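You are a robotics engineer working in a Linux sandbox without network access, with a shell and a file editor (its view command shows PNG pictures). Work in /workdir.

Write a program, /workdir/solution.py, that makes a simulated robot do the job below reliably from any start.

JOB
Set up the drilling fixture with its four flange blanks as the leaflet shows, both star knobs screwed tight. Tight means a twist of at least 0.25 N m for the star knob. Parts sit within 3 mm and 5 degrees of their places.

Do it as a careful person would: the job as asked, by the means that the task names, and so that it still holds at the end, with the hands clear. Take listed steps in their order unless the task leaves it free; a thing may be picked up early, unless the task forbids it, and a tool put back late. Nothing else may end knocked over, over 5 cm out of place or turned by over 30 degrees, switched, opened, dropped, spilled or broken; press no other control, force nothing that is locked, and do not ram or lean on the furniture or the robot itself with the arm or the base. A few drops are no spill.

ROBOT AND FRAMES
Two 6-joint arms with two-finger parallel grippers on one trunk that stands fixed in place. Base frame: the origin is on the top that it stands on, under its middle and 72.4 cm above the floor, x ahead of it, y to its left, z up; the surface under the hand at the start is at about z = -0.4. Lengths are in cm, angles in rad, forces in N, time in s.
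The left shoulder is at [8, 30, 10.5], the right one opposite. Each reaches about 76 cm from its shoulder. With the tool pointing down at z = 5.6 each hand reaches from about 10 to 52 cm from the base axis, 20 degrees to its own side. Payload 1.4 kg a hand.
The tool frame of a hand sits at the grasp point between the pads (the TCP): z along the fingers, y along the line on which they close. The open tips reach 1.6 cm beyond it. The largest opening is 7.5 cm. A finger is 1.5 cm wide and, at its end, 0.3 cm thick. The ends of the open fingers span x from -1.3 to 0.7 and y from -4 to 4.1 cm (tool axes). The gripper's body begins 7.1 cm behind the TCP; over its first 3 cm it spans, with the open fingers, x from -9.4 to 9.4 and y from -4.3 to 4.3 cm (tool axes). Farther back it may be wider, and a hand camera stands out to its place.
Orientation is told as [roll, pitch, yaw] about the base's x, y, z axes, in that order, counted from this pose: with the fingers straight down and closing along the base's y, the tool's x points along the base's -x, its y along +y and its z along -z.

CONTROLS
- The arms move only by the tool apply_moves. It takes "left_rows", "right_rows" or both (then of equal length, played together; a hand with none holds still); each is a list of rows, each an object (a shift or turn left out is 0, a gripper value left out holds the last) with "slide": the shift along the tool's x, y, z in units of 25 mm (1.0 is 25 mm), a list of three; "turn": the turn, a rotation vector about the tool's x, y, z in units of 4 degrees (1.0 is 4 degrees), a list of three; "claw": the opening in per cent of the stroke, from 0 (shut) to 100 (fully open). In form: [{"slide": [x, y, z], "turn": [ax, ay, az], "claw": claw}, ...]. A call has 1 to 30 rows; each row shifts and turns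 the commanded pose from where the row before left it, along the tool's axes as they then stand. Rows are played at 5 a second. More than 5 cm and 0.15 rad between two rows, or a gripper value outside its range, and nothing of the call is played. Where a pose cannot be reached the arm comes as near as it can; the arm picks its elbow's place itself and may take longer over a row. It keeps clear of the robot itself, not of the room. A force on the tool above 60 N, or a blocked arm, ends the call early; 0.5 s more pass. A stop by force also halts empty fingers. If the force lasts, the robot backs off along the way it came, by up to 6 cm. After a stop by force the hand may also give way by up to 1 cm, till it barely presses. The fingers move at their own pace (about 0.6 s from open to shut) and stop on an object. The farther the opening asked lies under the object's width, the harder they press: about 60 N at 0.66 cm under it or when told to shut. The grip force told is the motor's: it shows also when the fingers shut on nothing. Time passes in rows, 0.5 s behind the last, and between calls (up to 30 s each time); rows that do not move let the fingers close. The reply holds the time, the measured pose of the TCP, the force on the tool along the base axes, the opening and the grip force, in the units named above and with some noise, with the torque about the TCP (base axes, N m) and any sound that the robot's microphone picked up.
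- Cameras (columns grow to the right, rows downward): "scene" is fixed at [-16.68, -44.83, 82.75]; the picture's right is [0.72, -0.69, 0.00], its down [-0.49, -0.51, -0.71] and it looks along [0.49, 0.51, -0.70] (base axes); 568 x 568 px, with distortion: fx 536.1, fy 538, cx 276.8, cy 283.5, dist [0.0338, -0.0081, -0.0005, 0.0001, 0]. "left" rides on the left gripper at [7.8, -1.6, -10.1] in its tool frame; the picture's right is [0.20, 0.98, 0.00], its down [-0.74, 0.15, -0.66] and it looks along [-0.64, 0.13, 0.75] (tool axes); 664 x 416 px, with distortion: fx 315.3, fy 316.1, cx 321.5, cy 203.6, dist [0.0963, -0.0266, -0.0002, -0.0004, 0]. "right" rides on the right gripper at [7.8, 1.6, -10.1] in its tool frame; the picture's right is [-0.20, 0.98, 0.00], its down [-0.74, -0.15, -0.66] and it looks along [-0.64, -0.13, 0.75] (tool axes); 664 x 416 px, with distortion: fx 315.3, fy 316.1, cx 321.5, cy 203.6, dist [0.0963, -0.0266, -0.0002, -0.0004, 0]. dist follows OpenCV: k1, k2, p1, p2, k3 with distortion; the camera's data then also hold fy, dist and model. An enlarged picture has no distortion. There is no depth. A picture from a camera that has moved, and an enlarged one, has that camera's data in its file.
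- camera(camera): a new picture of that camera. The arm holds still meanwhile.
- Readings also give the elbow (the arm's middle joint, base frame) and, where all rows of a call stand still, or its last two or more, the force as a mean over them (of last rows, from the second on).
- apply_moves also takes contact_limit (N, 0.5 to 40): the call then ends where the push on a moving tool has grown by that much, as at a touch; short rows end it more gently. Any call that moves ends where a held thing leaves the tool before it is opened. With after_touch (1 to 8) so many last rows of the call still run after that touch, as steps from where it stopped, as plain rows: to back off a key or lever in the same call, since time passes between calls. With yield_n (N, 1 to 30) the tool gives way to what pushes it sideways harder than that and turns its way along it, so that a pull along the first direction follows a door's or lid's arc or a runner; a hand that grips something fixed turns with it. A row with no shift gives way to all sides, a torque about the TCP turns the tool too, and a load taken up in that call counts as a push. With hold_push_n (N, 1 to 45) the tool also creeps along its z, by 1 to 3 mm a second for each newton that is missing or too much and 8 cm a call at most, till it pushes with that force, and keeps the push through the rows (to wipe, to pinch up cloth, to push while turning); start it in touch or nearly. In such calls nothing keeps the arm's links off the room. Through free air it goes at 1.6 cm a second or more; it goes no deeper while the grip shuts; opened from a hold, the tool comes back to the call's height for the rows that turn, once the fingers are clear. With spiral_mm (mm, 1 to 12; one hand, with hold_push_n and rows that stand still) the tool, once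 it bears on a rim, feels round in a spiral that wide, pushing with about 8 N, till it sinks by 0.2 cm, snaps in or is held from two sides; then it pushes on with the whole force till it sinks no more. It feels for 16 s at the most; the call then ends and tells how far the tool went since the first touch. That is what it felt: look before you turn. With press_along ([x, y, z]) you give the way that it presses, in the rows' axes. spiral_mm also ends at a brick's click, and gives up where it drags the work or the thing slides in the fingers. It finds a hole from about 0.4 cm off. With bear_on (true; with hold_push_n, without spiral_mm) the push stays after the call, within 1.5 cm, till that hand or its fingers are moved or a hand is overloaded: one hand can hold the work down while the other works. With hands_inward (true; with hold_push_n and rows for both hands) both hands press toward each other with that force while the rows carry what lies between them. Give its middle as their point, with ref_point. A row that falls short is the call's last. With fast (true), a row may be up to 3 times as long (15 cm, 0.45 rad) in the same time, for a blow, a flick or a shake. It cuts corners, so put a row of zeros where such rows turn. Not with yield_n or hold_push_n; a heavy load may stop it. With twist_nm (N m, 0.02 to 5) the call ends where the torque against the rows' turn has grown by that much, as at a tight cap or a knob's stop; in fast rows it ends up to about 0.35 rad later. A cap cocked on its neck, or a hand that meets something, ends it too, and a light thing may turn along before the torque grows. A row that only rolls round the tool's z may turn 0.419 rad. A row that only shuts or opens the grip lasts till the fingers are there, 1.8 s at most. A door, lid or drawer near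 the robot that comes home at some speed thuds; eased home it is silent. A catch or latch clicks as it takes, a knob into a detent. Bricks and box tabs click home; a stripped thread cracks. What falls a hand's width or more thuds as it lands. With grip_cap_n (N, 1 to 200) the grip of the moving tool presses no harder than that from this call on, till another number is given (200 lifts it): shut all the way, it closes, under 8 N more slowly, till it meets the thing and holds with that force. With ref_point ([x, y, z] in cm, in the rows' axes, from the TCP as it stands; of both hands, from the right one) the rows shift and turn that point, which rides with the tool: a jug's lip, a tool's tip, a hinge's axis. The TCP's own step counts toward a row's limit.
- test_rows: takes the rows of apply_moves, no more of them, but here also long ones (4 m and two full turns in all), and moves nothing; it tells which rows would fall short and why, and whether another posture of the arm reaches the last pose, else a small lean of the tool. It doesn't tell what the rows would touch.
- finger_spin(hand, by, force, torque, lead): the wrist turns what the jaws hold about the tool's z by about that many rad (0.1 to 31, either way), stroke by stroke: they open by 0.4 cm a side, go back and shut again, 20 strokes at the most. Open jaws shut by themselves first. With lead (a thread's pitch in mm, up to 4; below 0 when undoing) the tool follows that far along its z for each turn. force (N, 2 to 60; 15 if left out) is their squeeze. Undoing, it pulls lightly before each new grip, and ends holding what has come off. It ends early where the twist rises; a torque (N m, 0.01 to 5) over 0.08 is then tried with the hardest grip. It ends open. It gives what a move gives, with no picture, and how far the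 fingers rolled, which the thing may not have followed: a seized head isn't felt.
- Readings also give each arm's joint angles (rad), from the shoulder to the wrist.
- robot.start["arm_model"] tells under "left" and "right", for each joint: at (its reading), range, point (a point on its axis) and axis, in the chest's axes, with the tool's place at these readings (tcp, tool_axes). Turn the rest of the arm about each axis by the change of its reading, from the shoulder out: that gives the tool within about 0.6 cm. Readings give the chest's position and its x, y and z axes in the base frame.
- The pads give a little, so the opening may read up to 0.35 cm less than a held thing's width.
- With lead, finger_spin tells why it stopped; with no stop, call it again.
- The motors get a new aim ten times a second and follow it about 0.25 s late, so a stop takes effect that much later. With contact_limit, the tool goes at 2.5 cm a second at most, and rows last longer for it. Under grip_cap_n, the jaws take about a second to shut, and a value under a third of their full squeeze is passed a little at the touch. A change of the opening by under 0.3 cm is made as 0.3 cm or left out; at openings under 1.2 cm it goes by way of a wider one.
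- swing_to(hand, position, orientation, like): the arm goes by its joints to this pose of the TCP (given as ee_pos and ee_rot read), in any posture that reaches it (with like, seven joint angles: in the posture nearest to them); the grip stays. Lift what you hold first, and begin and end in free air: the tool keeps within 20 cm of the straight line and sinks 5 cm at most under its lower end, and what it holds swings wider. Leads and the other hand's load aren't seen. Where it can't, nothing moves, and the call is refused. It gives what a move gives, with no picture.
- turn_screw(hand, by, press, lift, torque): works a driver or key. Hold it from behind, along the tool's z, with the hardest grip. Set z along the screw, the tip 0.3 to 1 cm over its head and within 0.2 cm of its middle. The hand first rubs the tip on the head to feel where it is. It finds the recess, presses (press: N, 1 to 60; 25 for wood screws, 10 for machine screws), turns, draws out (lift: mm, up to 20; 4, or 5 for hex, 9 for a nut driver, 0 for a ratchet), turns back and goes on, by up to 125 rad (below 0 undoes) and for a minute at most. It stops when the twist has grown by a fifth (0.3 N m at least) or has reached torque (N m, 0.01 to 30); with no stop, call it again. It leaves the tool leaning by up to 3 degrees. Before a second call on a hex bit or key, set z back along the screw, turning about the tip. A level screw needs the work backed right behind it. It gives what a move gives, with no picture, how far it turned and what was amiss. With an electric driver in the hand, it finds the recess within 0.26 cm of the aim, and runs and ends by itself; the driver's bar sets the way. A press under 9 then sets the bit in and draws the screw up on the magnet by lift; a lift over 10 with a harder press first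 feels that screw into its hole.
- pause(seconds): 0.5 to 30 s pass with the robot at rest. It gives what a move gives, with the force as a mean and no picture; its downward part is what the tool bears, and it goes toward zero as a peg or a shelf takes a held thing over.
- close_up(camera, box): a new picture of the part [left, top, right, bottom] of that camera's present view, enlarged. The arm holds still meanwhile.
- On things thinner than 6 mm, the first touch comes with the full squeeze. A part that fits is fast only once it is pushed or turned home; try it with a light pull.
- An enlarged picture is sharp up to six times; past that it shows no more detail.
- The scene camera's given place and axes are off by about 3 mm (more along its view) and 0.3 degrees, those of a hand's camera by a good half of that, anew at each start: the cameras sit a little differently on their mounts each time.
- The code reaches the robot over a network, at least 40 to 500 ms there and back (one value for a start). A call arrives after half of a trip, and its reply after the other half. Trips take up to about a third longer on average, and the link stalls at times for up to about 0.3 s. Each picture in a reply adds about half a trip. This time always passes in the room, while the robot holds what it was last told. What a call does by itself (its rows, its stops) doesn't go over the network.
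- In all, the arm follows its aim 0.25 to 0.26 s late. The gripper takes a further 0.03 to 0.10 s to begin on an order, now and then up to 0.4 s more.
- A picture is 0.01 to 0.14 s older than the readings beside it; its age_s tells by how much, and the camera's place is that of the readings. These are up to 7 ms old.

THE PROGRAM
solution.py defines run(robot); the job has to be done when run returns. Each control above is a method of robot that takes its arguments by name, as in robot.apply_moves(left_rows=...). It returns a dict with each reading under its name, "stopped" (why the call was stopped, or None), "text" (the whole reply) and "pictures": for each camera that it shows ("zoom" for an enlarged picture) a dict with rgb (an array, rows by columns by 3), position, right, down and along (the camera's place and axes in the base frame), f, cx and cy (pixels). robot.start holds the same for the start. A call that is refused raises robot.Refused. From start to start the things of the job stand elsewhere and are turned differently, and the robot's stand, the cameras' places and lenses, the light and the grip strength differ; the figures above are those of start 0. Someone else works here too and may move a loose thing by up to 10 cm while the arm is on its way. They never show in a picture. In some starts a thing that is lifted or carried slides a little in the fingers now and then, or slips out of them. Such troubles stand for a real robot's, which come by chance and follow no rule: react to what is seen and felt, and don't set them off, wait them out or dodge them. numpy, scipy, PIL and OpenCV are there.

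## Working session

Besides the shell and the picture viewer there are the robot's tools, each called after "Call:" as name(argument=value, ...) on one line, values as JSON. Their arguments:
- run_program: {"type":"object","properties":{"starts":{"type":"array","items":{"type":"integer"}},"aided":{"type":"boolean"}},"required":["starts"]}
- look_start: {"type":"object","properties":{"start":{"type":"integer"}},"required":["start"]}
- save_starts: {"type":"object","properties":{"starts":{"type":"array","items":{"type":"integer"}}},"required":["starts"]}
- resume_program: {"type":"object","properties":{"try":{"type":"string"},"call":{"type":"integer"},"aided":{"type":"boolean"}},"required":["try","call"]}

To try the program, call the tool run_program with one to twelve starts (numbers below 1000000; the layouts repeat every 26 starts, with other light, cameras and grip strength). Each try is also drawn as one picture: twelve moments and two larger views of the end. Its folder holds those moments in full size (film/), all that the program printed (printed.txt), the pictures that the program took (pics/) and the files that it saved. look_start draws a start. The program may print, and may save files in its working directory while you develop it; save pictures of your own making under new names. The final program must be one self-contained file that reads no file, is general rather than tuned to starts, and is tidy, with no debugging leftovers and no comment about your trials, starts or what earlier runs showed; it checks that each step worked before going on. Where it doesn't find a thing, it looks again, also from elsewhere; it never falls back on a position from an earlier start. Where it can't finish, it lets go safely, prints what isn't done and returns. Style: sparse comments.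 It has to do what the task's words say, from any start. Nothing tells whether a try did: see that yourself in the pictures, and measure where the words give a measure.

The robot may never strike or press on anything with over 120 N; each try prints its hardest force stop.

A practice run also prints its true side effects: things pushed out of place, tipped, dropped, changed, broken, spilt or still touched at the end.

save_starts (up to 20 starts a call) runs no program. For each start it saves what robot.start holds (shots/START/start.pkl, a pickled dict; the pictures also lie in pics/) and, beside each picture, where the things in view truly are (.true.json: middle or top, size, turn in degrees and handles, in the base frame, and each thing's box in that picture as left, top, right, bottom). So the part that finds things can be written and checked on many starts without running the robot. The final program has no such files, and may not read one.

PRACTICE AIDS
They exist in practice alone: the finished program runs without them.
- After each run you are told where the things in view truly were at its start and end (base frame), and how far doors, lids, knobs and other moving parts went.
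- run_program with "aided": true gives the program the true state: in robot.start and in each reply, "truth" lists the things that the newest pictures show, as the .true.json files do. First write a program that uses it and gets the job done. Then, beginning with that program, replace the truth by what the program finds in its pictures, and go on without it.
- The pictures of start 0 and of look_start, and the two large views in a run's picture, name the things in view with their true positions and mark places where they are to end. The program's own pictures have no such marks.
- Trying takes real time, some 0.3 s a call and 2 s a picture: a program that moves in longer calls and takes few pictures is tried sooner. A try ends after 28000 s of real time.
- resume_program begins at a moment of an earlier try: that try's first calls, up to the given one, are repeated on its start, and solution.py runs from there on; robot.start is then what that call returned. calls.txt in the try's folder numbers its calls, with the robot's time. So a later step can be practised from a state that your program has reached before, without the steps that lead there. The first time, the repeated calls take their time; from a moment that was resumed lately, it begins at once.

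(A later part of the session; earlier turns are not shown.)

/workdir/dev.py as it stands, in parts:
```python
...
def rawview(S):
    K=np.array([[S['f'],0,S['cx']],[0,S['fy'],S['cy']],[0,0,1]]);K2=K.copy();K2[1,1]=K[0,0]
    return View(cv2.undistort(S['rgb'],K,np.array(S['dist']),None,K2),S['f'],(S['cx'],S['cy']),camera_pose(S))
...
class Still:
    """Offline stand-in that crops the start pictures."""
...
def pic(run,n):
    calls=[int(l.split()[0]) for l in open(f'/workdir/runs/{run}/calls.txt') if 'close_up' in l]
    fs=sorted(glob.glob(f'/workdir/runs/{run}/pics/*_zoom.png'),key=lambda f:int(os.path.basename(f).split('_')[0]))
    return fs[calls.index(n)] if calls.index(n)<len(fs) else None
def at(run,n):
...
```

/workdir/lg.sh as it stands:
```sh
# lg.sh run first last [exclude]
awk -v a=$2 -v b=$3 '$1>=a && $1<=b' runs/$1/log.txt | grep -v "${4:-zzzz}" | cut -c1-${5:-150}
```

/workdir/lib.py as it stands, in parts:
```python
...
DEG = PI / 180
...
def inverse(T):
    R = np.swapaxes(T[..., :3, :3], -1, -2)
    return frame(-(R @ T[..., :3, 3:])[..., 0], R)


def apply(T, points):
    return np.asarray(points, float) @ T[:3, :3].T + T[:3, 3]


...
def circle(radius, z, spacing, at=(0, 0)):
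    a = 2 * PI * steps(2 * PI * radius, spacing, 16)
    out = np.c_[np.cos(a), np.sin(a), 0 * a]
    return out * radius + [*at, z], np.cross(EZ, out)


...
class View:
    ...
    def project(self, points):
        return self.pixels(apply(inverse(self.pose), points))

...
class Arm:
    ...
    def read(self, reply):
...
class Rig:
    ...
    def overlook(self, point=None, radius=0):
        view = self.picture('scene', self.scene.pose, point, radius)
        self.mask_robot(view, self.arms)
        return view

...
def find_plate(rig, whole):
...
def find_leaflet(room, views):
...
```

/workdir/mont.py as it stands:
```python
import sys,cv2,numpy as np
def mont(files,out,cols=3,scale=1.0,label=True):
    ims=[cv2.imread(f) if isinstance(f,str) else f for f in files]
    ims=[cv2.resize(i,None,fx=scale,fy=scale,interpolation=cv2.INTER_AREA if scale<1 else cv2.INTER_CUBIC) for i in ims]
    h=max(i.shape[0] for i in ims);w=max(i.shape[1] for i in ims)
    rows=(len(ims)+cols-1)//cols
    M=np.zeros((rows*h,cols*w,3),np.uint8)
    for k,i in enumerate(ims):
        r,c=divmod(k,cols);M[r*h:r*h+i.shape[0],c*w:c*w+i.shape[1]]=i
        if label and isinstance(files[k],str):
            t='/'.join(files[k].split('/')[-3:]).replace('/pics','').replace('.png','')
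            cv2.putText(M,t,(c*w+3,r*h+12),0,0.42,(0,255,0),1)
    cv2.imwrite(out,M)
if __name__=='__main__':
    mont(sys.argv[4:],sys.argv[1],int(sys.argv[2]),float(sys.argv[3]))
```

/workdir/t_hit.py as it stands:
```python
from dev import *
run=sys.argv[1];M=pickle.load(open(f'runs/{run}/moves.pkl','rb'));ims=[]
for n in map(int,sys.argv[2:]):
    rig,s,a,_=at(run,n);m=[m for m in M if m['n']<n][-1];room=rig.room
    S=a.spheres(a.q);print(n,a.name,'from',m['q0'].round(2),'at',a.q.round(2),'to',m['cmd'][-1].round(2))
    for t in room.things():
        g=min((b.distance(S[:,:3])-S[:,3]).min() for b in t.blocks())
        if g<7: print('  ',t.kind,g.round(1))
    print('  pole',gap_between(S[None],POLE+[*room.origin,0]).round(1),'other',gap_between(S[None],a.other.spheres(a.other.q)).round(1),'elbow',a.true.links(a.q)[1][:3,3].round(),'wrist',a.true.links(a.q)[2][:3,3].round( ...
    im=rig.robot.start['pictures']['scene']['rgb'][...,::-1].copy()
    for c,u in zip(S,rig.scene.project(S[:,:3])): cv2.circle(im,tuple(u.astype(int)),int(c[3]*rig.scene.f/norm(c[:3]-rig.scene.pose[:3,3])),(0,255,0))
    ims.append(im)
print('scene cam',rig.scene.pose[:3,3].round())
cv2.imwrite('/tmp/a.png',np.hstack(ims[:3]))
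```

```bash
cd /workdir && cat src/50_room.py src/60_arm.py
```

```text
# ---------------------------------------------------------------- the room

class Trouble(Exception):
    """A step did not work."""


class Thing:
    def __init__(self, kind, pose, solid=None):
        self.kind, self.pose, self.solid = kind, pose, solid or SOLIDS[kind]

    def centre(self):
        return apply(self.pose, self.solid.middle)

    def flipped(self):
        return Thing(self.kind, self.pose @ frame(2 * self.solid.middle, about(0, PI)))

    def blocks(self):
        return [block.moved(self.pose) for block in self.solid.blocks]


def fixture(plate):
    return [Thing('plate', plate, PLATE)] + [Thing('stud', plate @ frame([*at, 0]), STUD) for at in STUDS]


def staged(view, camera, things, covers=()):
    """The things as fit_edges takes them."""
    return [(view, camera, thing.solid, thing.pose, [(t.solid, t.pose) for t in [*things, *covers] if t is not thing])
            for thing in things]


class Room:
    def __init__(self):
        self.level, self.origin, self.plate = -0.4, np.zeros(3), None
        self.furniture, self.loose, self.fitted = [], [], []
        self.unknown_height = 6.5

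    def things(self):
        return self.furniture + self.loose + self.fitted

    def near(self, thing):
        """The fixed things that may hide some of this one."""
        return [other for other in self.furniture + self.fitted if other.kind != 'leaflet' and other is not thing and
                norm(other.centre() - thing.centre()) < other.solid.reach + 9]

    def is_open(self, points):
        """Which points lie where a part may be: within reach, off the robot and not behind the leaflet."""
        reach = np.hypot(points[:, 0] - 6, abs(points[:, 1]) - 30)
        good = (reach < 74) & (reach > 4.5) & (norm(points[:, :2], axis=1) > 5.5)
        good &= (abs(apply(inverse(self.plate), points)[:, :2]) < [64, 46]).all(1)
        for thing in self.furniture:
            if thing.kind == 'leaflet':
                local = apply(inverse(thing.pose), points)
                good &= (local[:, 2] > -0.5) | (abs(local[:, 0]) > 21 - local[:, 2] / 2)
        return good

    def over_plate(self, point):
        return (abs(apply(inverse(self.plate), point)[:2]) < np.divide(PLATE_SIZE, 2)).all()

    def gap_to_fitted(self, points):
        return min((block.distance(points).min() for thing in self.fitted for block in thing.blocks()), default=9)

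    def has_room_for(self, thing):
        """Whether a sighted thing neither is a fitted part nor reaches into one."""
        sight = unit(thing.centre() - thing.eye)
        return (self.gap_to_fitted(thing.centre()) > -0.4 and self.gap_to_fitted(apply(thing.pose, thing.solid.hull)) > -0.9 and
                all(norm(np.cross(t.centre() - thing.eye, sight)) > 0.7 for t in self.fitted if t.kind == thing.kind))

    def bare(self, view):
        """A copy of the view without the leaflet, the lugs and what stands on the plate."""
        view = View(view.rgb, view.f, view.centre, view.pose, view.free.copy())
        for thing in self.furniture + self.fitted:
            if thing.kind not in ('plate', 'board'):
                view.hide(apply(thing.pose, thing.solid.hull + 0.15 * np.sign(thing.solid.hull - thing.solid.middle)))
        for side in (-1, 1):
            view.hide(apply(self.plate, LUG * [side, 1, 1]))
        return view

    def blocks(self, without=()):
        fixed = [slab(400, 400, self.level - 50, self.level + self.unknown_height)] + [block.moved(frame(self.origin)) for block in STAND]
        return fixed + [block for thing in self.things() if thing not in without for block in thing.blocks()]


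def fewest_joints(J, off, choices):
    """Joints move in jerks, so a small error is left to few of them, and to those with short levers."""
    for joints in choices:
        A = J[:, joints]
        x = np.linalg.solve(A.T @ A + np.eye(len(joints)) / 0.15 ** 2, A.T @ off)
        if norm(off - A @ x) < 0.8 and abs(x).max() < 0.06:
            break
    return np.eye(6)[:, joints] @ x


class Arm:
    """Joint angles are those that the robot reads; poses are the true ones."""
    STROKE = 7.5
    FRICTION = np.array([0.006, 0.004, 0.004, 0.012, 0.012, 0.011])
    LOAD_FRICTION = np.array([0, 0.0021, 0.0021, 0.005, 0.01, 0])
    WORKING = np.array([0, 0.5, 1.4, 1.2, 0, 0])

    def __init__(self, rig, name):
        start = rig.robot.start
        self.rig, self.room, self.name, self.other = rig, rig.room, name, None
        self.nominal = Kinematics(start['arm_model'][name], start['chest position'])
        self.side = np.sign(self.nominal.base[1])
        self.q, self.heading = self.nominal.from_reading(start[name + '_joint angles']), np.zeros(6)
        self.read(start)
        self.calibration = Calibration(self.nominal, inverse(self.nominal.tool(self.q)) @ camera_pose(start['pictures'][name]))
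        self.true = self.calibration.kinematics
        self.command, self.tracked = self.q, False
        self.lead = np.outer([-1, 1], np.ones(6))
        self.bias = np.zeros(6)
        self.held, self.parked, self.failures = None, False, []
        self.rest = self.resting_postures()[0]

    def read(self, reply):
        q = self.nominal.from_reading(reply[self.name + '_joint angles'])
        tool = self.nominal.tool(q)
        R = Rotation.from_euler('xyz', reply[self.name + '_ee_rot']).as_matrix() @ TOOL_DOWN
        off = np.r_[reply[self.name + '_ee_pos'] - tool[:3, 3], rotvec(R @ tool[:3, :3].T)]
        J = self.nominal.jacobian(q, tool[:3, 3])
        q = q + J.T @ np.linalg.solve(J @ J.T + np.diag([600] * 3 + [1] * 3), off)
        self.heading = np.clip(self.heading + (q - self.q) / 0.006, -1, 1)
        self.q, self.opening = q, reply[self.name + '_opening']
        self.force, self.torque = reply[self.name + '_contact_force'], reply[self.name + '_torque']

    def error(self, q, heading=np.zeros(6)):
        return self.calibration.error(self.calibration.causes(q, heading)) + self.bias

    def pose(self):
        return self.true.tool(self.q + self.error(self.q, self.heading))

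    def jacobian(self, point):
        return self.true.jacobian(self.q + self.error(self.q, self.heading), point)

    def solve(self, poses):
        """Rough joint angles for any array of poses, and their distance from the limits."""
        q, room = self.true.solve(poses)
        q = q - self.error(self.WORKING)
        bend = np.where(room < -0.15, room, q[..., 2] - Kinematics.FORE_BEND - 0.22)
        return q, np.minimum(np.minimum(q - self.true.low, self.true.high - q).min(-1), bend)

    def joints_for(self, pose):
        true = self.true.solve(pose)[0]
        q = true - self.error(self.q, self.heading)
        return true - self.error(q, np.clip(self.heading + (q - self.q) / 0.006, -1, 1))

    def holds_on(self):
        return self.held is not None and self.opening > 0.7 * self.held.width

    def shape(self):
        beads_ = [hand_beads(self.opening)]
        return np.vstack(beads_ + ([carried(self.held.solid, self.held.pose)] if self.held else []))

    def spheres(self, q):
        links = self.true.links(q + self.error(self.WORKING))
        return np.concatenate([placed(T, shape) for T, shape in zip(links, LINKS + [HAND_ROUGHLY])], -2)

    def body_clearance(self, joints, shape, blocks, other=None):
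        """How far the links stay from the blocks, and links and hand from the rest of the robot."""
        upper, fore, wrist, tool = self.true.links(joints + self.error(self.WORKING))
        links = np.concatenate([placed(upper, LINKS[0][-1:]), placed(fore, LINKS[1]), placed(wrist, LINKS[2])], -2)
        robot = np.vstack([POLE + [*self.room.origin, 0], self.other.spheres(self.other.rest if other is None else other)])
        own = clearance(placed(inverse(upper) @ tool, shape), UPPER_ARM) + 1.0
        outer = gap_between(np.concatenate([links, placed(tool, shape)], -2), robot) - 0.3
        upper, _, _, tool = self.nominal.links(joints)
        as_read = np.minimum(clearance(placed(inverse(upper) @ tool, shape), UPPER_ARM), clearance(placed(tool, shape), ARM_BASES))
        return np.min([clearance(links, blocks), outer, own, as_read + 0.3], axis=0)

    def clearance(self, joints, shape, blocks, other=None):
        hand = placed(self.true.tool(joints + self.error(self.WORKING)), shape)
        return np.minimum(clearance(hand, blocks), self.body_clearance(joints, shape, blocks, other))

    def rows_to(self, path):
        rows, last = [], self.command
        for q in path:
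            tools = self.nominal.tool(np.linspace(last, q, 6))
            moves = np.array([difference(a, b) for a, b in zip(tools, tools[1:])])
            count = int(5 * max(norm(moves[:, :3], axis=1).max() / 4.6, norm(moves[:, 3:], axis=1).max() / 0.14)) + 1
            between = np.linspace(last, q, count + 1)
            tools = self.nominal.tool(between)
            for a, b, end in zip(tools, tools[1:], between[1:]):
                d = difference(a, b)
                rows.append(({'slide': (d[:3] / 2.5).tolist(), 'turn': (d[3:] / DEG / 4).tolist()}, end))
            last = q
        return rows

    def regain_track(self):
        """Rows are steps from the commanded pose, which a stop leaves unknown; this sets it anew."""
        q = np.clip(self.q - [0, 0.03, 0, 0, 0, 0], self.true.low + 0.02, self.true.high - 0.02)
        tool = self.nominal.tool(q)
        angles = Rotation.from_matrix(tool[:3, :3] @ TOOL_DOWN).as_euler('xyz')
        with contextlib.suppress(Trouble):
            if not self.rig.call('swing_to', hand=self.name, position=tool[:3, 3].tolist(), orientation=angles.tolist(),
                                 like=self.nominal.to_reading(q))['stopped']:
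                self.command, self.tracked = q, True

    def play(self, path, opening=None, still=3, **options):
        """Commands the joints through the path; returns why the robot stopped early, if it did."""
        rows = self.rows_to([*path] + [path[-1]] * still)
        if opening is not None:
            rows[0][0]['claw'] = float(np.clip(100 * opening / self.STROKE, 0, 100))
        for first in range(0, len(rows), 30):
            batch, ends = zip(*rows[first:first + 30])
            reply = self.rig.call('apply_moves', **{self.name + '_rows': list(batch)}, **options)
            if reply['stopped']:
                return reply['stopped']
            if 'out of reach' not in reply['text']:
                self.command = ends[-1]
        return None

    def friction(self, q):
        """How far the joints trail their commands."""
        return self.FRICTION + self.LOAD_FRICTION * abs(self.nominal.weight_torques(q))

    def led(self, path):
        """The commands that draw the joints along the path against their friction."""
        way = np.clip(np.diff(np.vstack([self.q, path]), axis=0) / 0.001, -1, 1)
        leads = (self.lead.mean(0) + way * (self.lead[1] - self.lead[0]) / 2) * [self.friction(q) for q in path]
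        return np.clip(path + leads, self.true.low + 0.002, self.true.high - 0.002)

    def move(self, path, opening=None):
        """Takes the joints through free air, and learns from where they stop how far to lead them."""
        start, last = self.q, np.diff(np.vstack([self.q, path]), axis=0)[-1]
        stopped = self.play(self.led(np.array(path)), opening)
        off = difference(*self.nominal.tool([self.q, path[-1]]))
        if stopped or norm(off[:3]) > 2.5 or norm(off[3:]) > 0.1 or abs(self.q - path[-1]).max() > 0.2:
            self.tracked = False
            raise Trouble('the %s arm fell short (%s)' % (self.name, stopped))
        misses = np.clip((path[-1] - self.q) / self.friction(self.q), -0.6, 0.6)
        for j in np.flatnonzero(abs(last) > 0.001):
            self.lead[int(last[j] > 0), j] += misses[j] * (0.35 if abs(self.q[j] - start[j]) > 0.0015 else 0.7)
        self.lead = np.clip(self.lead, [[-2.4], [0.1]], [[-0.1], [2.4]])

    def line(self, poses, step):
        path = []
        for a, b in zip([self.pose(), *poses], poses):
            d = difference(a, b)
            count = int(max(norm(d[:3]) / step, norm(d[3:]) / 0.12)) + 1
            path += [self.joints_for(blend(a, b, (k + 1) / count)) for k in range(count)]

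    def glide(self, poses, step=1.0, free=True):
        """Takes the hand along straight lines through the poses."""
        path = self.line(poses, step)
        if free:
            self.move(path)
        elif stopped := self.play(self.led(path)):
            raise Trouble('the %s hand was held up (%s)' % (self.name, stopped))

    def settle(self, pose, allowed):
        """Takes the hand to a pose, and trims it until it is about that near."""
        self.glide([pose], 0.4)
        for attempt in range(9):
            now, scale = self.pose(), np.repeat([allowed, 0.04], 3) * (1 + (attempt / 5) ** 2)
            off = np.r_[pose[:3, 3] - now[:3, 3], rotvec(pose[:3, :3] @ now[:3, :3].T)] / scale
            if norm(off) < 1.2:
                return
            if attempt > 1 and norm((off * scale)[:3]) > 1.0:
                break
            self.move([self.q + fewest_joints(self.jacobian(now[:3, 3]) / scale[:, None], off, (
                [3], [4], [3, 4], [1], [1, 3], [1, 4], [1, 3, 4], [0, 1, 3, 4, 5], range(6)))])
        raise Trouble('the %s hand does not get there' % self.name)

    def grip(self, opening, **options):
        self.play(self.led([self.q]), opening, **options)

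    def travel(self, goal, opening=None):
        self.parked = False
        if not self.tracked:
            self.regain_track()
        shape = self.shape() if opening is None else np.vstack([self.shape(), hand_beads(opening)])
        path = Router(self, goal, shape).waypoints()
        before = np.vstack([self.q, path])[-2]
        easing = goal + (before - goal) * min(0.5, 0.03 / max(abs(before - goal).max(), 1e-6))
        self.bias = np.zeros(6)
        self.move(np.vstack([path[:-1], easing, goal]), opening)

    def resting_postures(self):
        """Postures out of the way, those that hide the least of the table first."""
        spots = np.array([(x, y, 0) for x in range(8, 60, 4) for y in range(-62, 63, 4)], float)
        weights = np.exp(-((spots[:, 0] - 35) / 22) ** 2 - (spots[:, 1] / 45) ** 2)
        eye = self.rig.scene.pose[:3, 3]

        def cost(q):
            spheres = self.spheres(q)
            offsets = spheres[:, :3] - eye
            hidden = (norm(offsets, axis=1) ** 2 - (unit(spots - eye) @ offsets.T) ** 2 < spheres[:, 3] ** 2).any(1)
            return weights @ hidden + 3 * abs(q[0])

        return sorted((np.array([self.side * yaw, shoulder, 1.55 - shoulder, 1.3, 0, 0])
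                       for yaw in (0.9, 1.3, 1.7, 2.1) for shoulder in (-0.3, 0.3)), key=cost)

    def park(self):
        self.travel(self.rest)
        self.parked = True

    def viewpoints(self, point, near, far, count=300):
        """Postures from which the hand camera looks down at the point."""
        rng = self.rig.random
        bearing = np.arctan2(*(point - self.true.base)[1::-1])
        pitch, swing, roll = rng.uniform([-0.75, -0.5, -1.9], [0.45, 0.5, 1.9], (count, 3)).T
        R = about(2, bearing) @ about(1, pitch) @ about(0, swing) @ about(2, roll) @ TOOL_DOWN
        mount = self.calibration.mount
        sight = mount[:3, :3] @ unit([0, -0.33, 1])
        aims = mount[:3, 3] + rng.uniform(near, far, (count, 1)) * sight
        joints, room = self.solve(frame(point - (R @ aims[..., None])[..., 0], R))
        joints = joints[(room > 0.06) & ((R @ sight)[:, 2] < -0.62)]
        return joints[self.clearance(joints, self.shape(), self.room.blocks() + [slab(400, 400, -9, 4.5)]) > 2]

    def masked(self, view, before=None):
        for piece in finger_pieces(self.opening):
            view.hide(apply(view.pose @ inverse(self.calibration.mount), piece))
        self.rig.mask_robot(view, [self.other], before)
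        return view

    def outlook(self, q):
        """What the hand camera would have in view in a posture."""
        view = blank_view(self.rig.robot.start['pictures'][self.name])
        view.pose = self.true.tool(q + self.error(q)) @ self.calibration.mount
        return self.masked(view)

    def look(self, point=None, radius=0):
        """A picture of all that the hand camera sees, or of the surroundings of a point."""
        return self.masked(self.rig.picture(self.name, self.pose() @ self.calibration.mount, point, radius), point)

    def calibrate_mount(self, views):
        lines = [(np.array(line) + [0, self.opening / 2, 0]) * [1, side, 1] for line in FINGER_RIDGES for side in (1, -1)]
        ridges, mount = Ridges(lines, 0.2), self.calibration.given_mount
        views = [View(view.rgb, view.f, view.centre, mount) for view in views]
        fit = fit_edges(lambda x: [(view, nudged(mount, x), ridges, np.eye(4), ()) for view in views],
                        Calibration.SIGMA[3:9], 6)
        if fit.score > 0.5:
            self.calibration.add_mount(fit)

    def sight_plate(self, view, learn=True, extra=()):
        """Corrects the view and the calibration by the plate that it shows."""
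        room, held = self.room, [Thing(self.held.kind, self.pose() @ self.held.pose)] if self.held else []
        marks = [Thing(t.kind, t.pose, LANDMARKS[t.kind]) for t in room.fitted if t.kind in LANDMARKS]
        covers = [t for t in room.fitted if t.kind not in LANDMARKS and t not in extra] + [*held, *extra]
        fit = locate_camera(view, fixture(room.plate) + marks, covers, 5 * np.sqrt(np.diag(self.calibration.doubt(self.q))))
        if fit.merit < 0.48 or fit.count < 25:
            return None
        view.pose = fit.camera
        if learn:
            self.calibration.add(self.q, self.heading, view.pose, fit.spread)
            self.bias = np.zeros(6)
        camera, scatter = self.pose() @ self.calibration.mount, 4 * Calibration.SCATTER
        step = scatter @ np.linalg.solve(scatter + fit.spread / 4, difference(camera, view.pose))
        self.bias = self.bias + np.linalg.solve(self.jacobian(camera[:3, 3]), np.kron(np.eye(2), camera[:3, :3]) @ step)
        return fit

    def calibrate(self):
        views = []
        choices = list(self.viewpoints(self.room.plate[:3, 3], 22, 44, 600)[:120])
        for _ in range(12):
            if len(views) == 6 or not choices:
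                break
            gains = [np.linalg.slogdet(self.calibration.doubt(q))[1] - 0.5 * abs(q - self.q).max() for q in choices]
            with contextlib.suppress(Trouble):
                self.travel(choices.pop(int(np.argmax(gains))), self.STROKE)
                view = self.look()
                if self.sight_plate(view):
                    views.append(view)
        if len(views) < 3:
            raise Trouble('the %s hand camera cannot make out the plate' % self.name)
        self.calibrate_mount(views[:3])
        return views


class Rig:
    def __init__(self, robot):
        self.robot, self.room, self.random = robot, Room(), np.random.default_rng(0)
        self.scene = blank_view(robot.start['pictures']['scene'])
        self.arms = [Arm(self, 'left'), Arm(self, 'right')]
        self.arms[0].other, self.arms[1].other = self.arms[::-1]

    def call(self, control, **arguments):
        try:
            reply = getattr(self.robot, control)(**arguments)
        except self.robot.Refused as refusal:
            raise Trouble('%s was refused: %s' % (control, refusal))
        for arm in self.arms:
            if arm.name + '_ee_pos' in reply:
                arm.read(reply)
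            if reply.get('stopped') or arm.name + ' hand out of reach' in reply.get('text', ''):
                arm.command, arm.tracked = arm.q, False
        return reply

    def picture(self, camera, pose, point=None, radius=0):
        whole = self.robot.start['pictures'][camera]
        size = np.array(whole['rgb'].shape[1::-1], float)
        box = np.r_[0, 0, size]
        if point is not None:
            local = apply(inverse(pose), point)
            half = np.minimum(max(whole['f'] * radius / max(local[2], 1), size[0] / 12), size / 2)
            middle = np.clip([whole['cx'], whole['cy']] + whole['f'] * local[:2] / max(local[2], 1), half, size - half)
            box = np.r_[np.ceil(middle - half), np.floor(middle + half)]
        zoom = self.call('close_up', camera=camera, box=box.tolist())['pictures']['zoom']
        return View(zoom['rgb'], zoom['f'], (zoom['cx'], zoom['cy']), pose)

    def mask_robot(self, view, arms, before=None):
        """Blanks out the robot, or as much of it as is nearer than a point."""
        spheres = np.vstack([POLE + [*self.room.origin, 0]] + [arm.spheres(arm.q) for arm in arms])
        if before is not None:
            spheres = spheres[(spheres[:, :3] - before) @ (before - view.pose[:3, 3]) < 0]
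        for centre, radius in zip(spheres[:, :3], spheres[:, 3] + 0.7):
            view.hide(centre + circle(radius, 0, 9)[0] @ turn_onto(EZ, unit(centre - view.pose[:3, 3])).T)

    def overlook(self, point=None, radius=0):
        view = self.picture('scene', self.scene.pose, point, radius)
        self.mask_robot(view, self.arms)
        return view

    def use(self, arm):
        if not arm.other.parked:
            arm.other.park()
```

```bash
cd /workdir && python - <<'E'
import re
s=open('dev.py').read()
s=s.replace("    return fs[calls.index(n)] if calls.index(n)<len(fs) else None","    return fs[calls.index(n)] if n in calls and calls.index(n)<len(fs) else None")
open('dev.py','w').write(s)
E
python t_hit.py 029_start39 142 144 1422; ./lg.sh 029_start39 138 146
```

```text
142 right from [-1.3   0.3   1.24  1.31 -0.   -0.01] at [-0.79  0.22  1.31  1.24  0.01 -0.02] to [ 0.56  0.48  1.47  1.01  0.04 -0.09]
  pole [23.1] other [54.2] elbow [ 13. -35.  36.] wrist [ 31. -52.  43.]
144 right from [-0.8   0.22  1.31  1.24  0.01 -0.01] at [-0.79  0.2   1.35  1.17  0.01  0.19] to [0.65 0.54 1.37 1.15 0.04 0.87]
  pole [23.1] other [54.2] elbow [ 13. -34.  36.] wrist [ 30. -52.  43.]
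1422 right from [-1.3   0.3   1.28  1.28 -0.    0.01] at [-0.81  0.23  1.31  1.28  0.01  0.06] to [0.64 0.84 0.92 1.06 0.14 0.31]
  pole [23.2] other [54.3] elbow [ 13. -35.  36.] wrist [ 30. -53.  43.]
scene cam [-30. -30.  76.]
138 318s     plate 0.91 205 corr -0. 0.3 -0.1;
139 318s   DONE pin 0.74 1.00 -0.1 -0. -0.3 0.1 0.1 0. ;
139 318s PICK pin right 39.9 -8.8 1.5; lean 7 w 3.1 price 1.8 -> 7. -4.5 0.4;
140 325s   travel left lag 9. -19. -24. 20. -10. -18.;
141 330s STOP stopped in row 10 (right hand): the arm was blocked (forearm on something outside); the commanded pose is now the measured one
141 330s TEXT the right forearm leant on something, up to 64 N
141 330s PRINT Trying again: the right arm fell short (stopped in row 10 (right hand): the arm was blocked (forearm on something outside); the command
141 330s PICK pin right 39.9 -8.8 1.5; lean -0 w 3.1 price 2.0 -> 7. -4.5 0.4;
142 332s TEXT the right forearm leant on something, up to 9 N
143 337s STOP stopped in row 6 (right hand): the arm was blocked (forearm on something outside); the commanded pose is now the measured one
143 337s TEXT the right forearm leant on something, up to 67 N
143 337s PRINT Trying again: the right arm fell short (stopped in row 6 (right hand): the arm was blocked (forearm on something outside); the commande
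143 337s PICK pin right 39.9 -8.8 1.5; lean 7 w 3.1 price 2.1 -> 7. -4.5 0.4;
144 339s TEXT the right forearm leant on something, up to 8 N
145 347s TEXT the right forearm leant on something, up to 10 N
145 347s   travel right lag 7. 22. -10. -5. -12. -14.;
146 347s   spot pin 0.82 1.00 moved -0.5 -0.26 0.11; tilt 1 low -0.17
```

```bash
cd /workdir && ls runs/029_start39 runs/029_start39/film | head -40; ls shots/13 shots/13/pics
```

```text
runs/029_start39:
calls.txt
end.jpg
film
film.png
fits.pkl
leaf.jpg
log.txt
moves.pkl
ov
pics
printed.txt
s1056.pkl
s112.pkl
s1141.pkl
s1324.pkl
s139.pkl
s141.pkl
s1418.pkl
s1421.pkl
s1423.pkl
s143.pkl
s168.pkl
s188.pkl
s190.pkl
s205.pkl
s221.pkl
s236.pkl
s256.pkl
s282.pkl
s315.pkl
s351.pkl
s375.pkl
s378.pkl
s381.pkl
s411.pkl
s439.pkl
s473.pkl
s500.pkl
s569.pkl
shots/13:
pics
start.pkl

shots/13/pics:
000_left.json
000_left.png
000_left.true.json
000_right.json
000_right.png
000_right.true.json
000_scene.json
000_scene.png
000_scene.true.json
```

View /tmp/a.png

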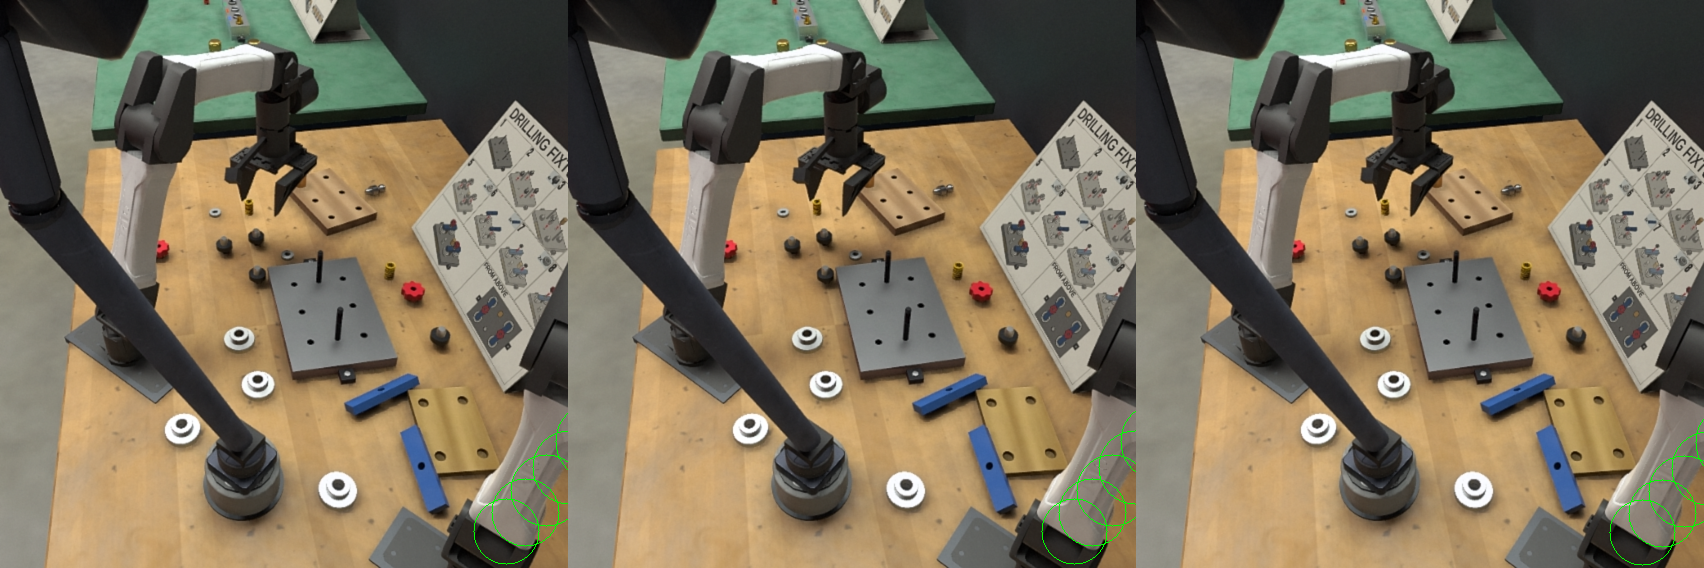

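View /workdir/runs/029_start39/film.png

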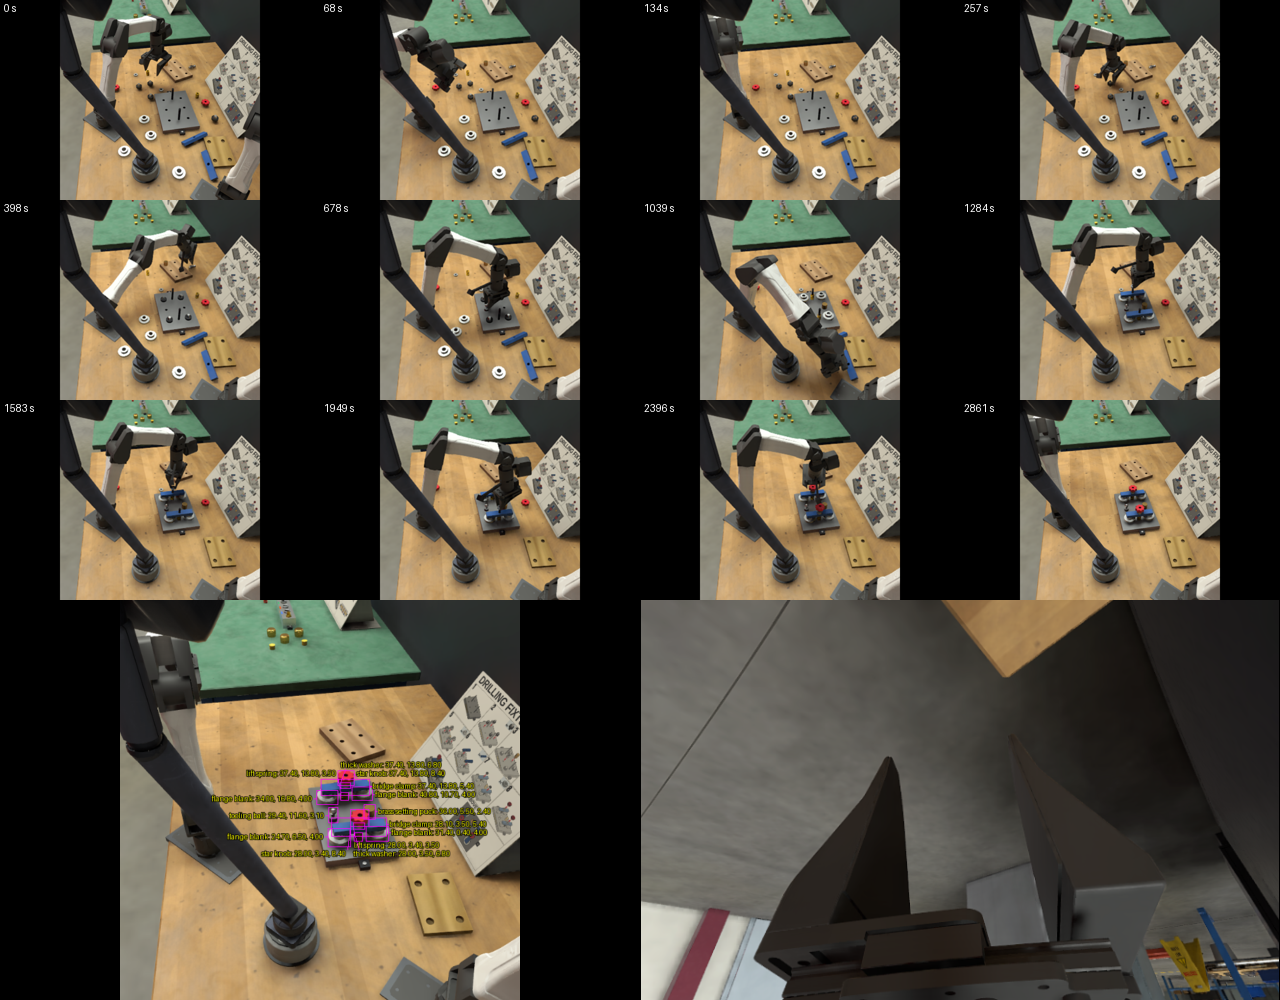

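```bash
cd /workdir && cat src/65_find.py src/95_run.py src/90_job.py; ls shots; cat t_f.py | head -30
```

```text
# ---------------------------------------------------------------- finding the furniture

def turned_onto(view, things):
    """The camera's pose, turned so that the edges of the things fall on those in the picture."""
    wide = View(np.zeros((1200, 1200, 1), np.uint8), view.f, (600, 600), view.pose)
    found = [(pose, outline(wide, solid, pose, others)) for _, _, solid, pose, others in staged(wide, view.pose, things)]
    points = np.vstack([apply(inverse(view.pose) @ pose, edges[0]) for pose, edges in found]).astype(np.float32)
    normals = doubled(np.vstack([edges[2] for _, edges in found])).astype(np.float32)
    field, best = view.edge_field(3), []
    for roll in np.arange(-9, 9.1, 1.5):
        turns = Rotation.from_rotvec(np.array(list(itertools.product(*[np.arange(-9, 9.1, 0.9)] * 2, [roll]))) * DEG)
        scores = (sample(field, view.pixels(points @ turns.as_matrix())) * normals).sum((1, 2))
        best.append((scores.max(), turns[int(scores.argmax())].as_matrix()))
    return view.pose @ frame(R=max(best, key=lambda pair: pair[0])[1])


def locate_camera(view, things, covers, sigma):
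    """Fits the camera's pose to the things in its picture, from further starts while the fit is poor."""
    def fitted(start, span, least=0.0):
        fit = fit_edges(lambda x: staged(view, nudged(start, x), things, covers),
                        np.maximum(sigma, least * np.repeat([1, 0.04], 3)), span * view.f)
        fit.camera = nudged(start, fit.x)
        fit.merit = fit.score * fit.count / (fit.count + 5) - 0.04 * norm(difference(view.pose, fit.camera) / sigma)
        return fit

    def starts():
        yield view.pose, 0.04
        yield turned_onto(view, things), 0.025
        for shift in np.vstack([np.zeros(3), np.eye(3), -np.eye(3)]) * 1.5:
            sight = things[0].pose[:3, 3] - best.camera[:3, 3]
            yield frame(best.camera[:3, 3] + shift, turn_onto(sight, sight - shift) @ best.camera[:3, :3]), 0.04

    best = fitted(view.pose, 0.015)
    for start, span in itertools.takewhile(lambda _: best.merit < (0.66 if len(things) < 4 else 0.57), starts()):
        best = max(best, fitted(start, span, 1.0), key=lambda fit: fit.merit + 0.03 * (fit is best))
    return best


def sweep(view, solid, origin, xs, ys, turns, keep=10):
    """The poses, out of a grid round the origin, in which the solid matches the picture best."""
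    field, found = view.edge_field(1.6), []
    bands = np.array_split(ys, int(np.ptp(ys) / 25) + 1)
    for R, band in itertools.product(turns, bands):
        spots = apply(origin, [(x, y, 0) for x in xs for y in band])
        pose = frame(spots.mean(0), origin[:3, :3] @ R)
        points, along = solid.edges(apply(inverse(pose), view.pose[:3, 3]))
        points, along = (v[::len(points) // 70 + 1] @ pose[:3, :3].T for v in (points, along))
        tangents = view.project(pose[:3, 3] + points + 0.01 * along) - view.project(pose[:3, 3] + points)
        uv = view.pixels(np.float32(apply(inverse(view.pose), spots))[:, None] + np.float32(points @ view.pose[:3, :3]))
        scores = -sample(field, uv).reshape(len(spots), -1) @ doubled(unit(tangents)).ravel()
        scores /= view.shows(uv).sum(1) + 0.4 * len(points)
        found.append((scores.max(), frame(spots[scores.argmax()], pose[:3, :3])))
    return [pose for _, pose in sorted(found, key=lambda pair: -pair[0])[:keep]]


def slid(pose, x):
    """The pose shifted by the first three values and turned about the vertical by the fourth."""
    return frame(pose[:3, 3] + x[:3], about(2, x[3]) @ pose[:3, :3])


def settle_on_table(views, make, pose, height_doubt, span=4):
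    fit = fit_edges(lambda x: [item for view in views for item in staged(view, view.pose, make(slid(pose, x)))],
                    [1, 1, height_doubt, 0.06], span)
    return fit, slid(pose, fit.x)


def find_plate(rig, whole):
    guesses = sweep(whole, PLATE, frame([0, 0, rig.room.level + PLATE_HEIGHT]), np.arange(20, 52, 0.7), np.arange(-44, 44, 0.7),
                    about(2, np.arange(-180, 0, 4) * DEG))
    tried = [settle_on_table([whole], fixture, pose, 0.6) for pose in guesses]
    for _, pose in sorted(tried, key=lambda pair: -pair[0].score * pair[0].count / (pair[0].count + 100))[:3]:
        fit, pose = settle_on_table([rig.overlook(pose[:3, 3], 17)], fixture, pose, 1.0, 6)
        if fit.score > 0.5 and fit.count > 120:
            return pose
    return None


def find_leaflet(room, views):
    origin = room.plate @ frame([0, 0, -PLATE_HEIGHT])
    guesses = sweep(views[0], LEAFLET, origin, np.arange(-22, 22, 0.8), np.arange(13, 36, 0.7),
                    about(2, np.arange(-30, 31, 2.5) * DEG) @ about(0, 60 * DEG))
    tried = [settle_on_table(views, lambda at: [Thing('leaflet', at, LEAFLET)], pose, 0.1) for pose in guesses]
    fit, pose = max(tried, key=lambda pair: pair[0].score * pair[0].count / (pair[0].count + 60))
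    return Thing('leaflet', pose, LEAFLET)


def find_board(room, view, solid, side):
    origin = room.plate @ frame([28 * side, 7, -PLATE_HEIGHT])
    guesses = sweep(view.facing(origin[:3, 3], 26, 6), solid, origin, np.arange(-9, 9, 0.6), np.arange(-12, 12, 0.6),
                    about(2, np.arange(-45, 46, 5) * DEG), 4)
    tried = [settle_on_table([view], lambda at: [Thing('board', at, solid)], pose, 0.1, 7) for pose in guesses]
    fit, pose = max(tried, key=lambda pair: pair[0].weakest * pair[0].count / (pair[0].count + 40))
    return fit.weakest * fit.count / (fit.count + 20), Thing('board', pose, solid)


def stand_clear(survey, arm):
    """Lays down what the hand still holds and takes the arm out of the way."""
    for _ in range(3):
        with contextlib.suppress(Trouble):
            if arm.holds_on():
                lay_aside(survey, arm)
            if not arm.parked:
                arm.park()


def run(robot):
    rig, survey, tight = Rig(robot), None, 0
    try:
        survey = look_round(rig)
        for kind, places, *measures in STEPS:
            fill(survey, [Seat(rig.room.plate, kind, at, *measures) for at in places])
        for knob in [thing for thing in rig.room.fitted if thing.kind == 'knob']:
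            print('A star knob is tight at %.2f N m.' % Turner(rig, knob).tighten())
            tight += 1
    except Trouble as trouble:
        left = {kind: count - sum(thing.kind == kind for thing in rig.room.fitted) for kind, count in COUNTS.items()}
        print('Stopped: %s.' % trouble)
        print('Not done:', ', '.join(['fit %d x %s' % (count, kind) for kind, count in left.items() if count] +
                                     ['tighten %d x knob' % (COUNTS['knob'] - tight)]))
    for arm in rig.arms:
        stand_clear(survey, arm)


# ---------------------------------------------------------------- the job

# The leaflet's steps: part, places, height above the plate, and the seat's depth and slack.
STEPS = [('pin', PIN_HOLES, -1.4, 1.4, 0), ('ball', [BALL_HOLE], -1.4, 1.4, 0), ('puck', [PUCK_HOLE], -1.4, 1.4, 0),
         ('spring', STUDS, 0, STUD_HEIGHT, 0.45), ('flange', PIN_HOLES, 1.0, 1.3, 0.05),
         ('clamp', STUDS, 2.6, STUD_HEIGHT - 3.2, 0.05), ('washer', STUDS, 4.5, STUD_HEIGHT - 4.5, 0.35),
         ('knob', STUDS, THREAD_START, STUD_HEIGHT - THREAD_START, 0.1)]


def next_move(survey, seats):
    """The best move toward filling the seats: straight there, by way of the table, or of a part that is in the way."""
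    rig = survey.rig
    planner, loose = Planner(rig), [site_of(rig.room, thing) for thing in rig.room.loose]
    sources = [site for site in loose if site.kind == seats[0].kind]
    sources = [site for site in sources if rig.room.over_plate(site.centre())] or sources
    if not sources:
        raise Trouble('no %s is to be found' % seats[0].kind)
    moves = [[planner.carry(source, seat) for seat in seats] for source in sources]
    pairs = zip(*linear_sum_assignment([[min(move.price, 40) for move in row] for row in moves]))
    best = min((moves[i][j] for i, j in pairs), key=lambda move: move.price + 2 * (move.price < NEVER and move.arm.parked))
    if best.price > 22:
        best = cheapest(best, *(planner.relay(source, seats, planner) for source in sources))
    if best.price > 30:
        best = cheapest(best, *(Planner(rig, awkward=True).relay(source, seats, planner) for source in sources))
    if best.price > 90:
        for site in loose:
            if 0 < min(norm(site.centre() - other.centre()) for other in sources + seats) < SOLIDS[site.kind].reach + 5:
                move = cheapest(*(planner.carry(site, to) for to in planner.free_sites(site.kind, LAYING_TILTS[site.kind], 12)))
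                move.price += 70
                best = cheapest(best, move)
    if best.price >= NEVER:
        for source in sources:
            survey.refute(source.thing)
        raise Trouble('no %s can be taken to its place' % seats[0].kind)
    return best


def lay_aside(survey, arm):
    sites = Planner(arm.rig).free_sites(arm.held.kind, LAYING_TILTS[arm.held.kind], 40)
    put_down(survey, arm, min(sites, key=lambda site: price_site(
        arm, site, arm.held.pose[None], np.array([arm.opening]))[0][0] - 3 * site.pose[2, 2]), check=False)


def recover(survey, arm):
    """After a mishap: looks for a part that the hand has lost, or lays down one that it still has."""
    if arm.holds_on():
        lay_aside(survey, arm)
    elif arm.held:
        kind, arm.held, pose = arm.held.kind, None, arm.pose()
        survey.doubt(pose[:3, 3], 11)
        arm.glide([shifted(pose, max(arm.room.level + 7.5 - pose[2, 3], 0.5) * EZ)], free=False)
        arm.travel(arm.q, arm.STROKE)
        survey.note(arm.look())
        survey.complete([kind], 5)


def fill(survey, seats):
    """Fits parts to the seats of one step, and strikes those off that are done."""
    rig = survey.rig
    for _ in range(4 * len(seats) + 14):
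        try:
            for arm in rig.arms:
                recover(survey, arm)
            for seat, thing in itertools.product(list(seats), rig.room.loose):
                if seat.holds(thing) and seat in seats:
                    rig.room.fitted.append(Thing(seat.kind, seat.pose))
                    survey.forget(thing)
                    seats.remove(seat)
            if not seats:
                return
            if not any(thing.kind == seats[0].kind and thing.weight > survey.SURE for thing in rig.room.loose):
                survey.complete([seats[0].kind])
            move = next_move(survey, seats)
            move.arm.failures.append(move.tool)
            if approach(survey, move):
                pick(survey, move)
                if move.target in seats:
                    fit(survey, move.arm, move.target)
                    seats.remove(move.target)
                else:
                    put_down(survey, move.arm, move.target)
            move.arm.failures.pop()
        except Trouble as trouble:
            print('Trying again:', trouble)
    if seats:
        raise Trouble('a %s could not be fitted' % seats[0].kind)
0
1
10
11
12
13
14
15
16
17
18
19
2
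20
21
22
23
24
25
26
27
28
29
3
30
31
32
33
34
35
36
37
4
5
53
55
57
59
6
7
8
9
from dev import *
for r in sys.argv[1:]:
    out=[]
    for e in pickle.load(open(f'runs/{r}/fits.pkl','rb')):
        if e['kind']=='pin' and e['tag']=='spot':
            v=View(cv2.imdecode(e['png'],1),e['f'],e['c'],e['vpose'],cv2.imdecode(e['free'],0));t=Thing('pin',e['pose'])
            a,b=refit(v,t,[]),refit(v,t.flipped(),[]);out.append('T%.0f %.2f/%.2f'%(angle_between(t.pose[:3,2],EZ)/DEG,a.merit,b.merit))
    print(r,*out,sep=' | ')
```

```bash
cd /workdir; grep -n "LEAFLET" src/35_parts.py; cat > t_wall.py <<'E'
from dev import *
from multiprocessing import Pool
def one(n):
    rb=Still(n);rig=Rig(rb);rig.mask_robot=lambda *a,**k:None
    w=rig.overlook();P=find_plate(rig,w)
    if P is None: return n,None
    rig.room.plate=P;L=find_leaflet(rig.room,[w]);return n,(P,L.pose)
if __name__=='__main__':
    with Pool(6) as p: R=dict(p.map(one,range(26)))
    pickle.dump(R,open('/tmp/pl.pkl','wb'))
E
nproc; time python t_wall.py
```

```text
41:LEAFLET = Solid(Prism(rectangle(42, 29.7) + [0, 14.85], -0.05, 0), spacing=1.0)
42:LEAFLET.blocks = [slab(44, 31, -1, 0.7, (0, 15.5)), slab(44, 18, -9, 0, (0, 15)), slab(44, 8, -22, 0, (0, 15))]
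2
real	0m30.828s
user	0m55.717s
sys	0m0.462s
```

```bash
cd /workdir && cat > t_wall2.py <<'E'
from dev import *
R=pickle.load(open('/tmp/pl.pkl','rb'));ims=[]
for n in range(26):
    if R[n] is None: print(n,None);continue
    P,L=R[n];D=inverse(P)@L;yaw=lambda T:np.arctan2(T[1,0],T[0,0])/DEG
    print(n,'plate',P[:2,3].round(),round(yaw(P)),'leaf yaw',round(yaw(L)),'rel',D[:2,3].round(1),round(yaw(D)))
    v=rawview(Still(n).start['pictures']['scene']);im=v.rgb[...,::-1].copy();im=(255*(im/255.)**.6).astype(np.uint8)
    for y,c in ((40,(0,255,0)),(48,(0,0,255))):
        pts=apply(P,[(x,y,-2.2) for x in range(-60,61,4)]);pts=pts[apply(inverse(v.pose),pts)[:,2]>5]
        for u in v.project(pts): cv2.circle(im,tuple(u.astype(int)),2,c,-1)
    cv2.putText(im,str(n),(5,25),0,1,(0,255,255),2);ims.append(cv2.resize(im,(320,320),interpolation=cv2.INTER_AREA))
while len(ims)%6: ims.append(0*ims[0])
cv2.imwrite('/tmp/a.png',np.vstack([np.hstack(ims[i:i+6]) for i in range(0,len(ims),6)]))
E
python t_wall2.py
```

```text
0 plate [34. 11.] -102 leaf yaw -100 rel [-2.1 21.9] 3
1 plate [ 35. -10.] -84 leaf yaw -88 rel [-0.9 23. ] -5
2 plate [39.  8.] -103 leaf yaw -103 rel [-4.8 22.2] 0
3 plate [ 36. -14.] -81 leaf yaw -81 rel [ 5.1 22.7] 1
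4 plate [34.  5.] -91 leaf yaw -94 rel [-3.4 22.6] -3
5 plate [ 31. -14.] -96 leaf yaw -99 rel [ 2.2 23.3] -3
6 plate [ 40. -18.] -77 leaf yaw -77 rel [-7.5 23.3] -1
7 plate [ 37. -12.] -87 leaf yaw -88 rel [ 5.3 22.9] -2
8 plate [35. 10.] -105 leaf yaw -106 rel [-8.  21.5] -1
9 plate [36.  6.] -102 leaf yaw -105 rel [-6.7 23.8] -2
10 plate [ 36. -12.] -78 leaf yaw -82 rel [-10.3  21.2] -5
11 plate [ 34. -24.] -90 leaf yaw -88 rel [-2.5 22.1] 2
12 plate [ 35. -13.] -87 leaf yaw -80 rel [-4.5 23.3] 6
13 None
14 plate [ 30. -29.] -95 leaf yaw -92 rel [-1.8 22.5] 3
15 plate [ 36. -18.] -93 leaf yaw -93 rel [-1.3 25.8] 0
16 plate [37. 20.] -100 leaf yaw -101 rel [-0.4 21.7] -1
17 plate [ 40. -14.] -75 leaf yaw -85 rel [-2.3 22. ] -9
18 plate [ 39. -21.] -83 leaf yaw -84 rel [ 0.7 25. ] -1
19 None
20 plate [ 37. -20.] -87 leaf yaw -86 rel [-3.2 22.5] 1
21 plate [39.  6.] -102 leaf yaw -108 rel [-4.8 20.7] -6
22 plate [ 35. -23.] -82 leaf yaw -84 rel [-6.7 22.4] -3
23 plate [ 36. -21.] -84 leaf yaw -88 rel [-4.2 20.9] -4
24 plate [32. 10.] -146 leaf yaw -139 rel [ 2.3 21.3] 7
25 plate [ 37. -24.] -90 leaf yaw -91 rel [-4.9 24.4] 0
```

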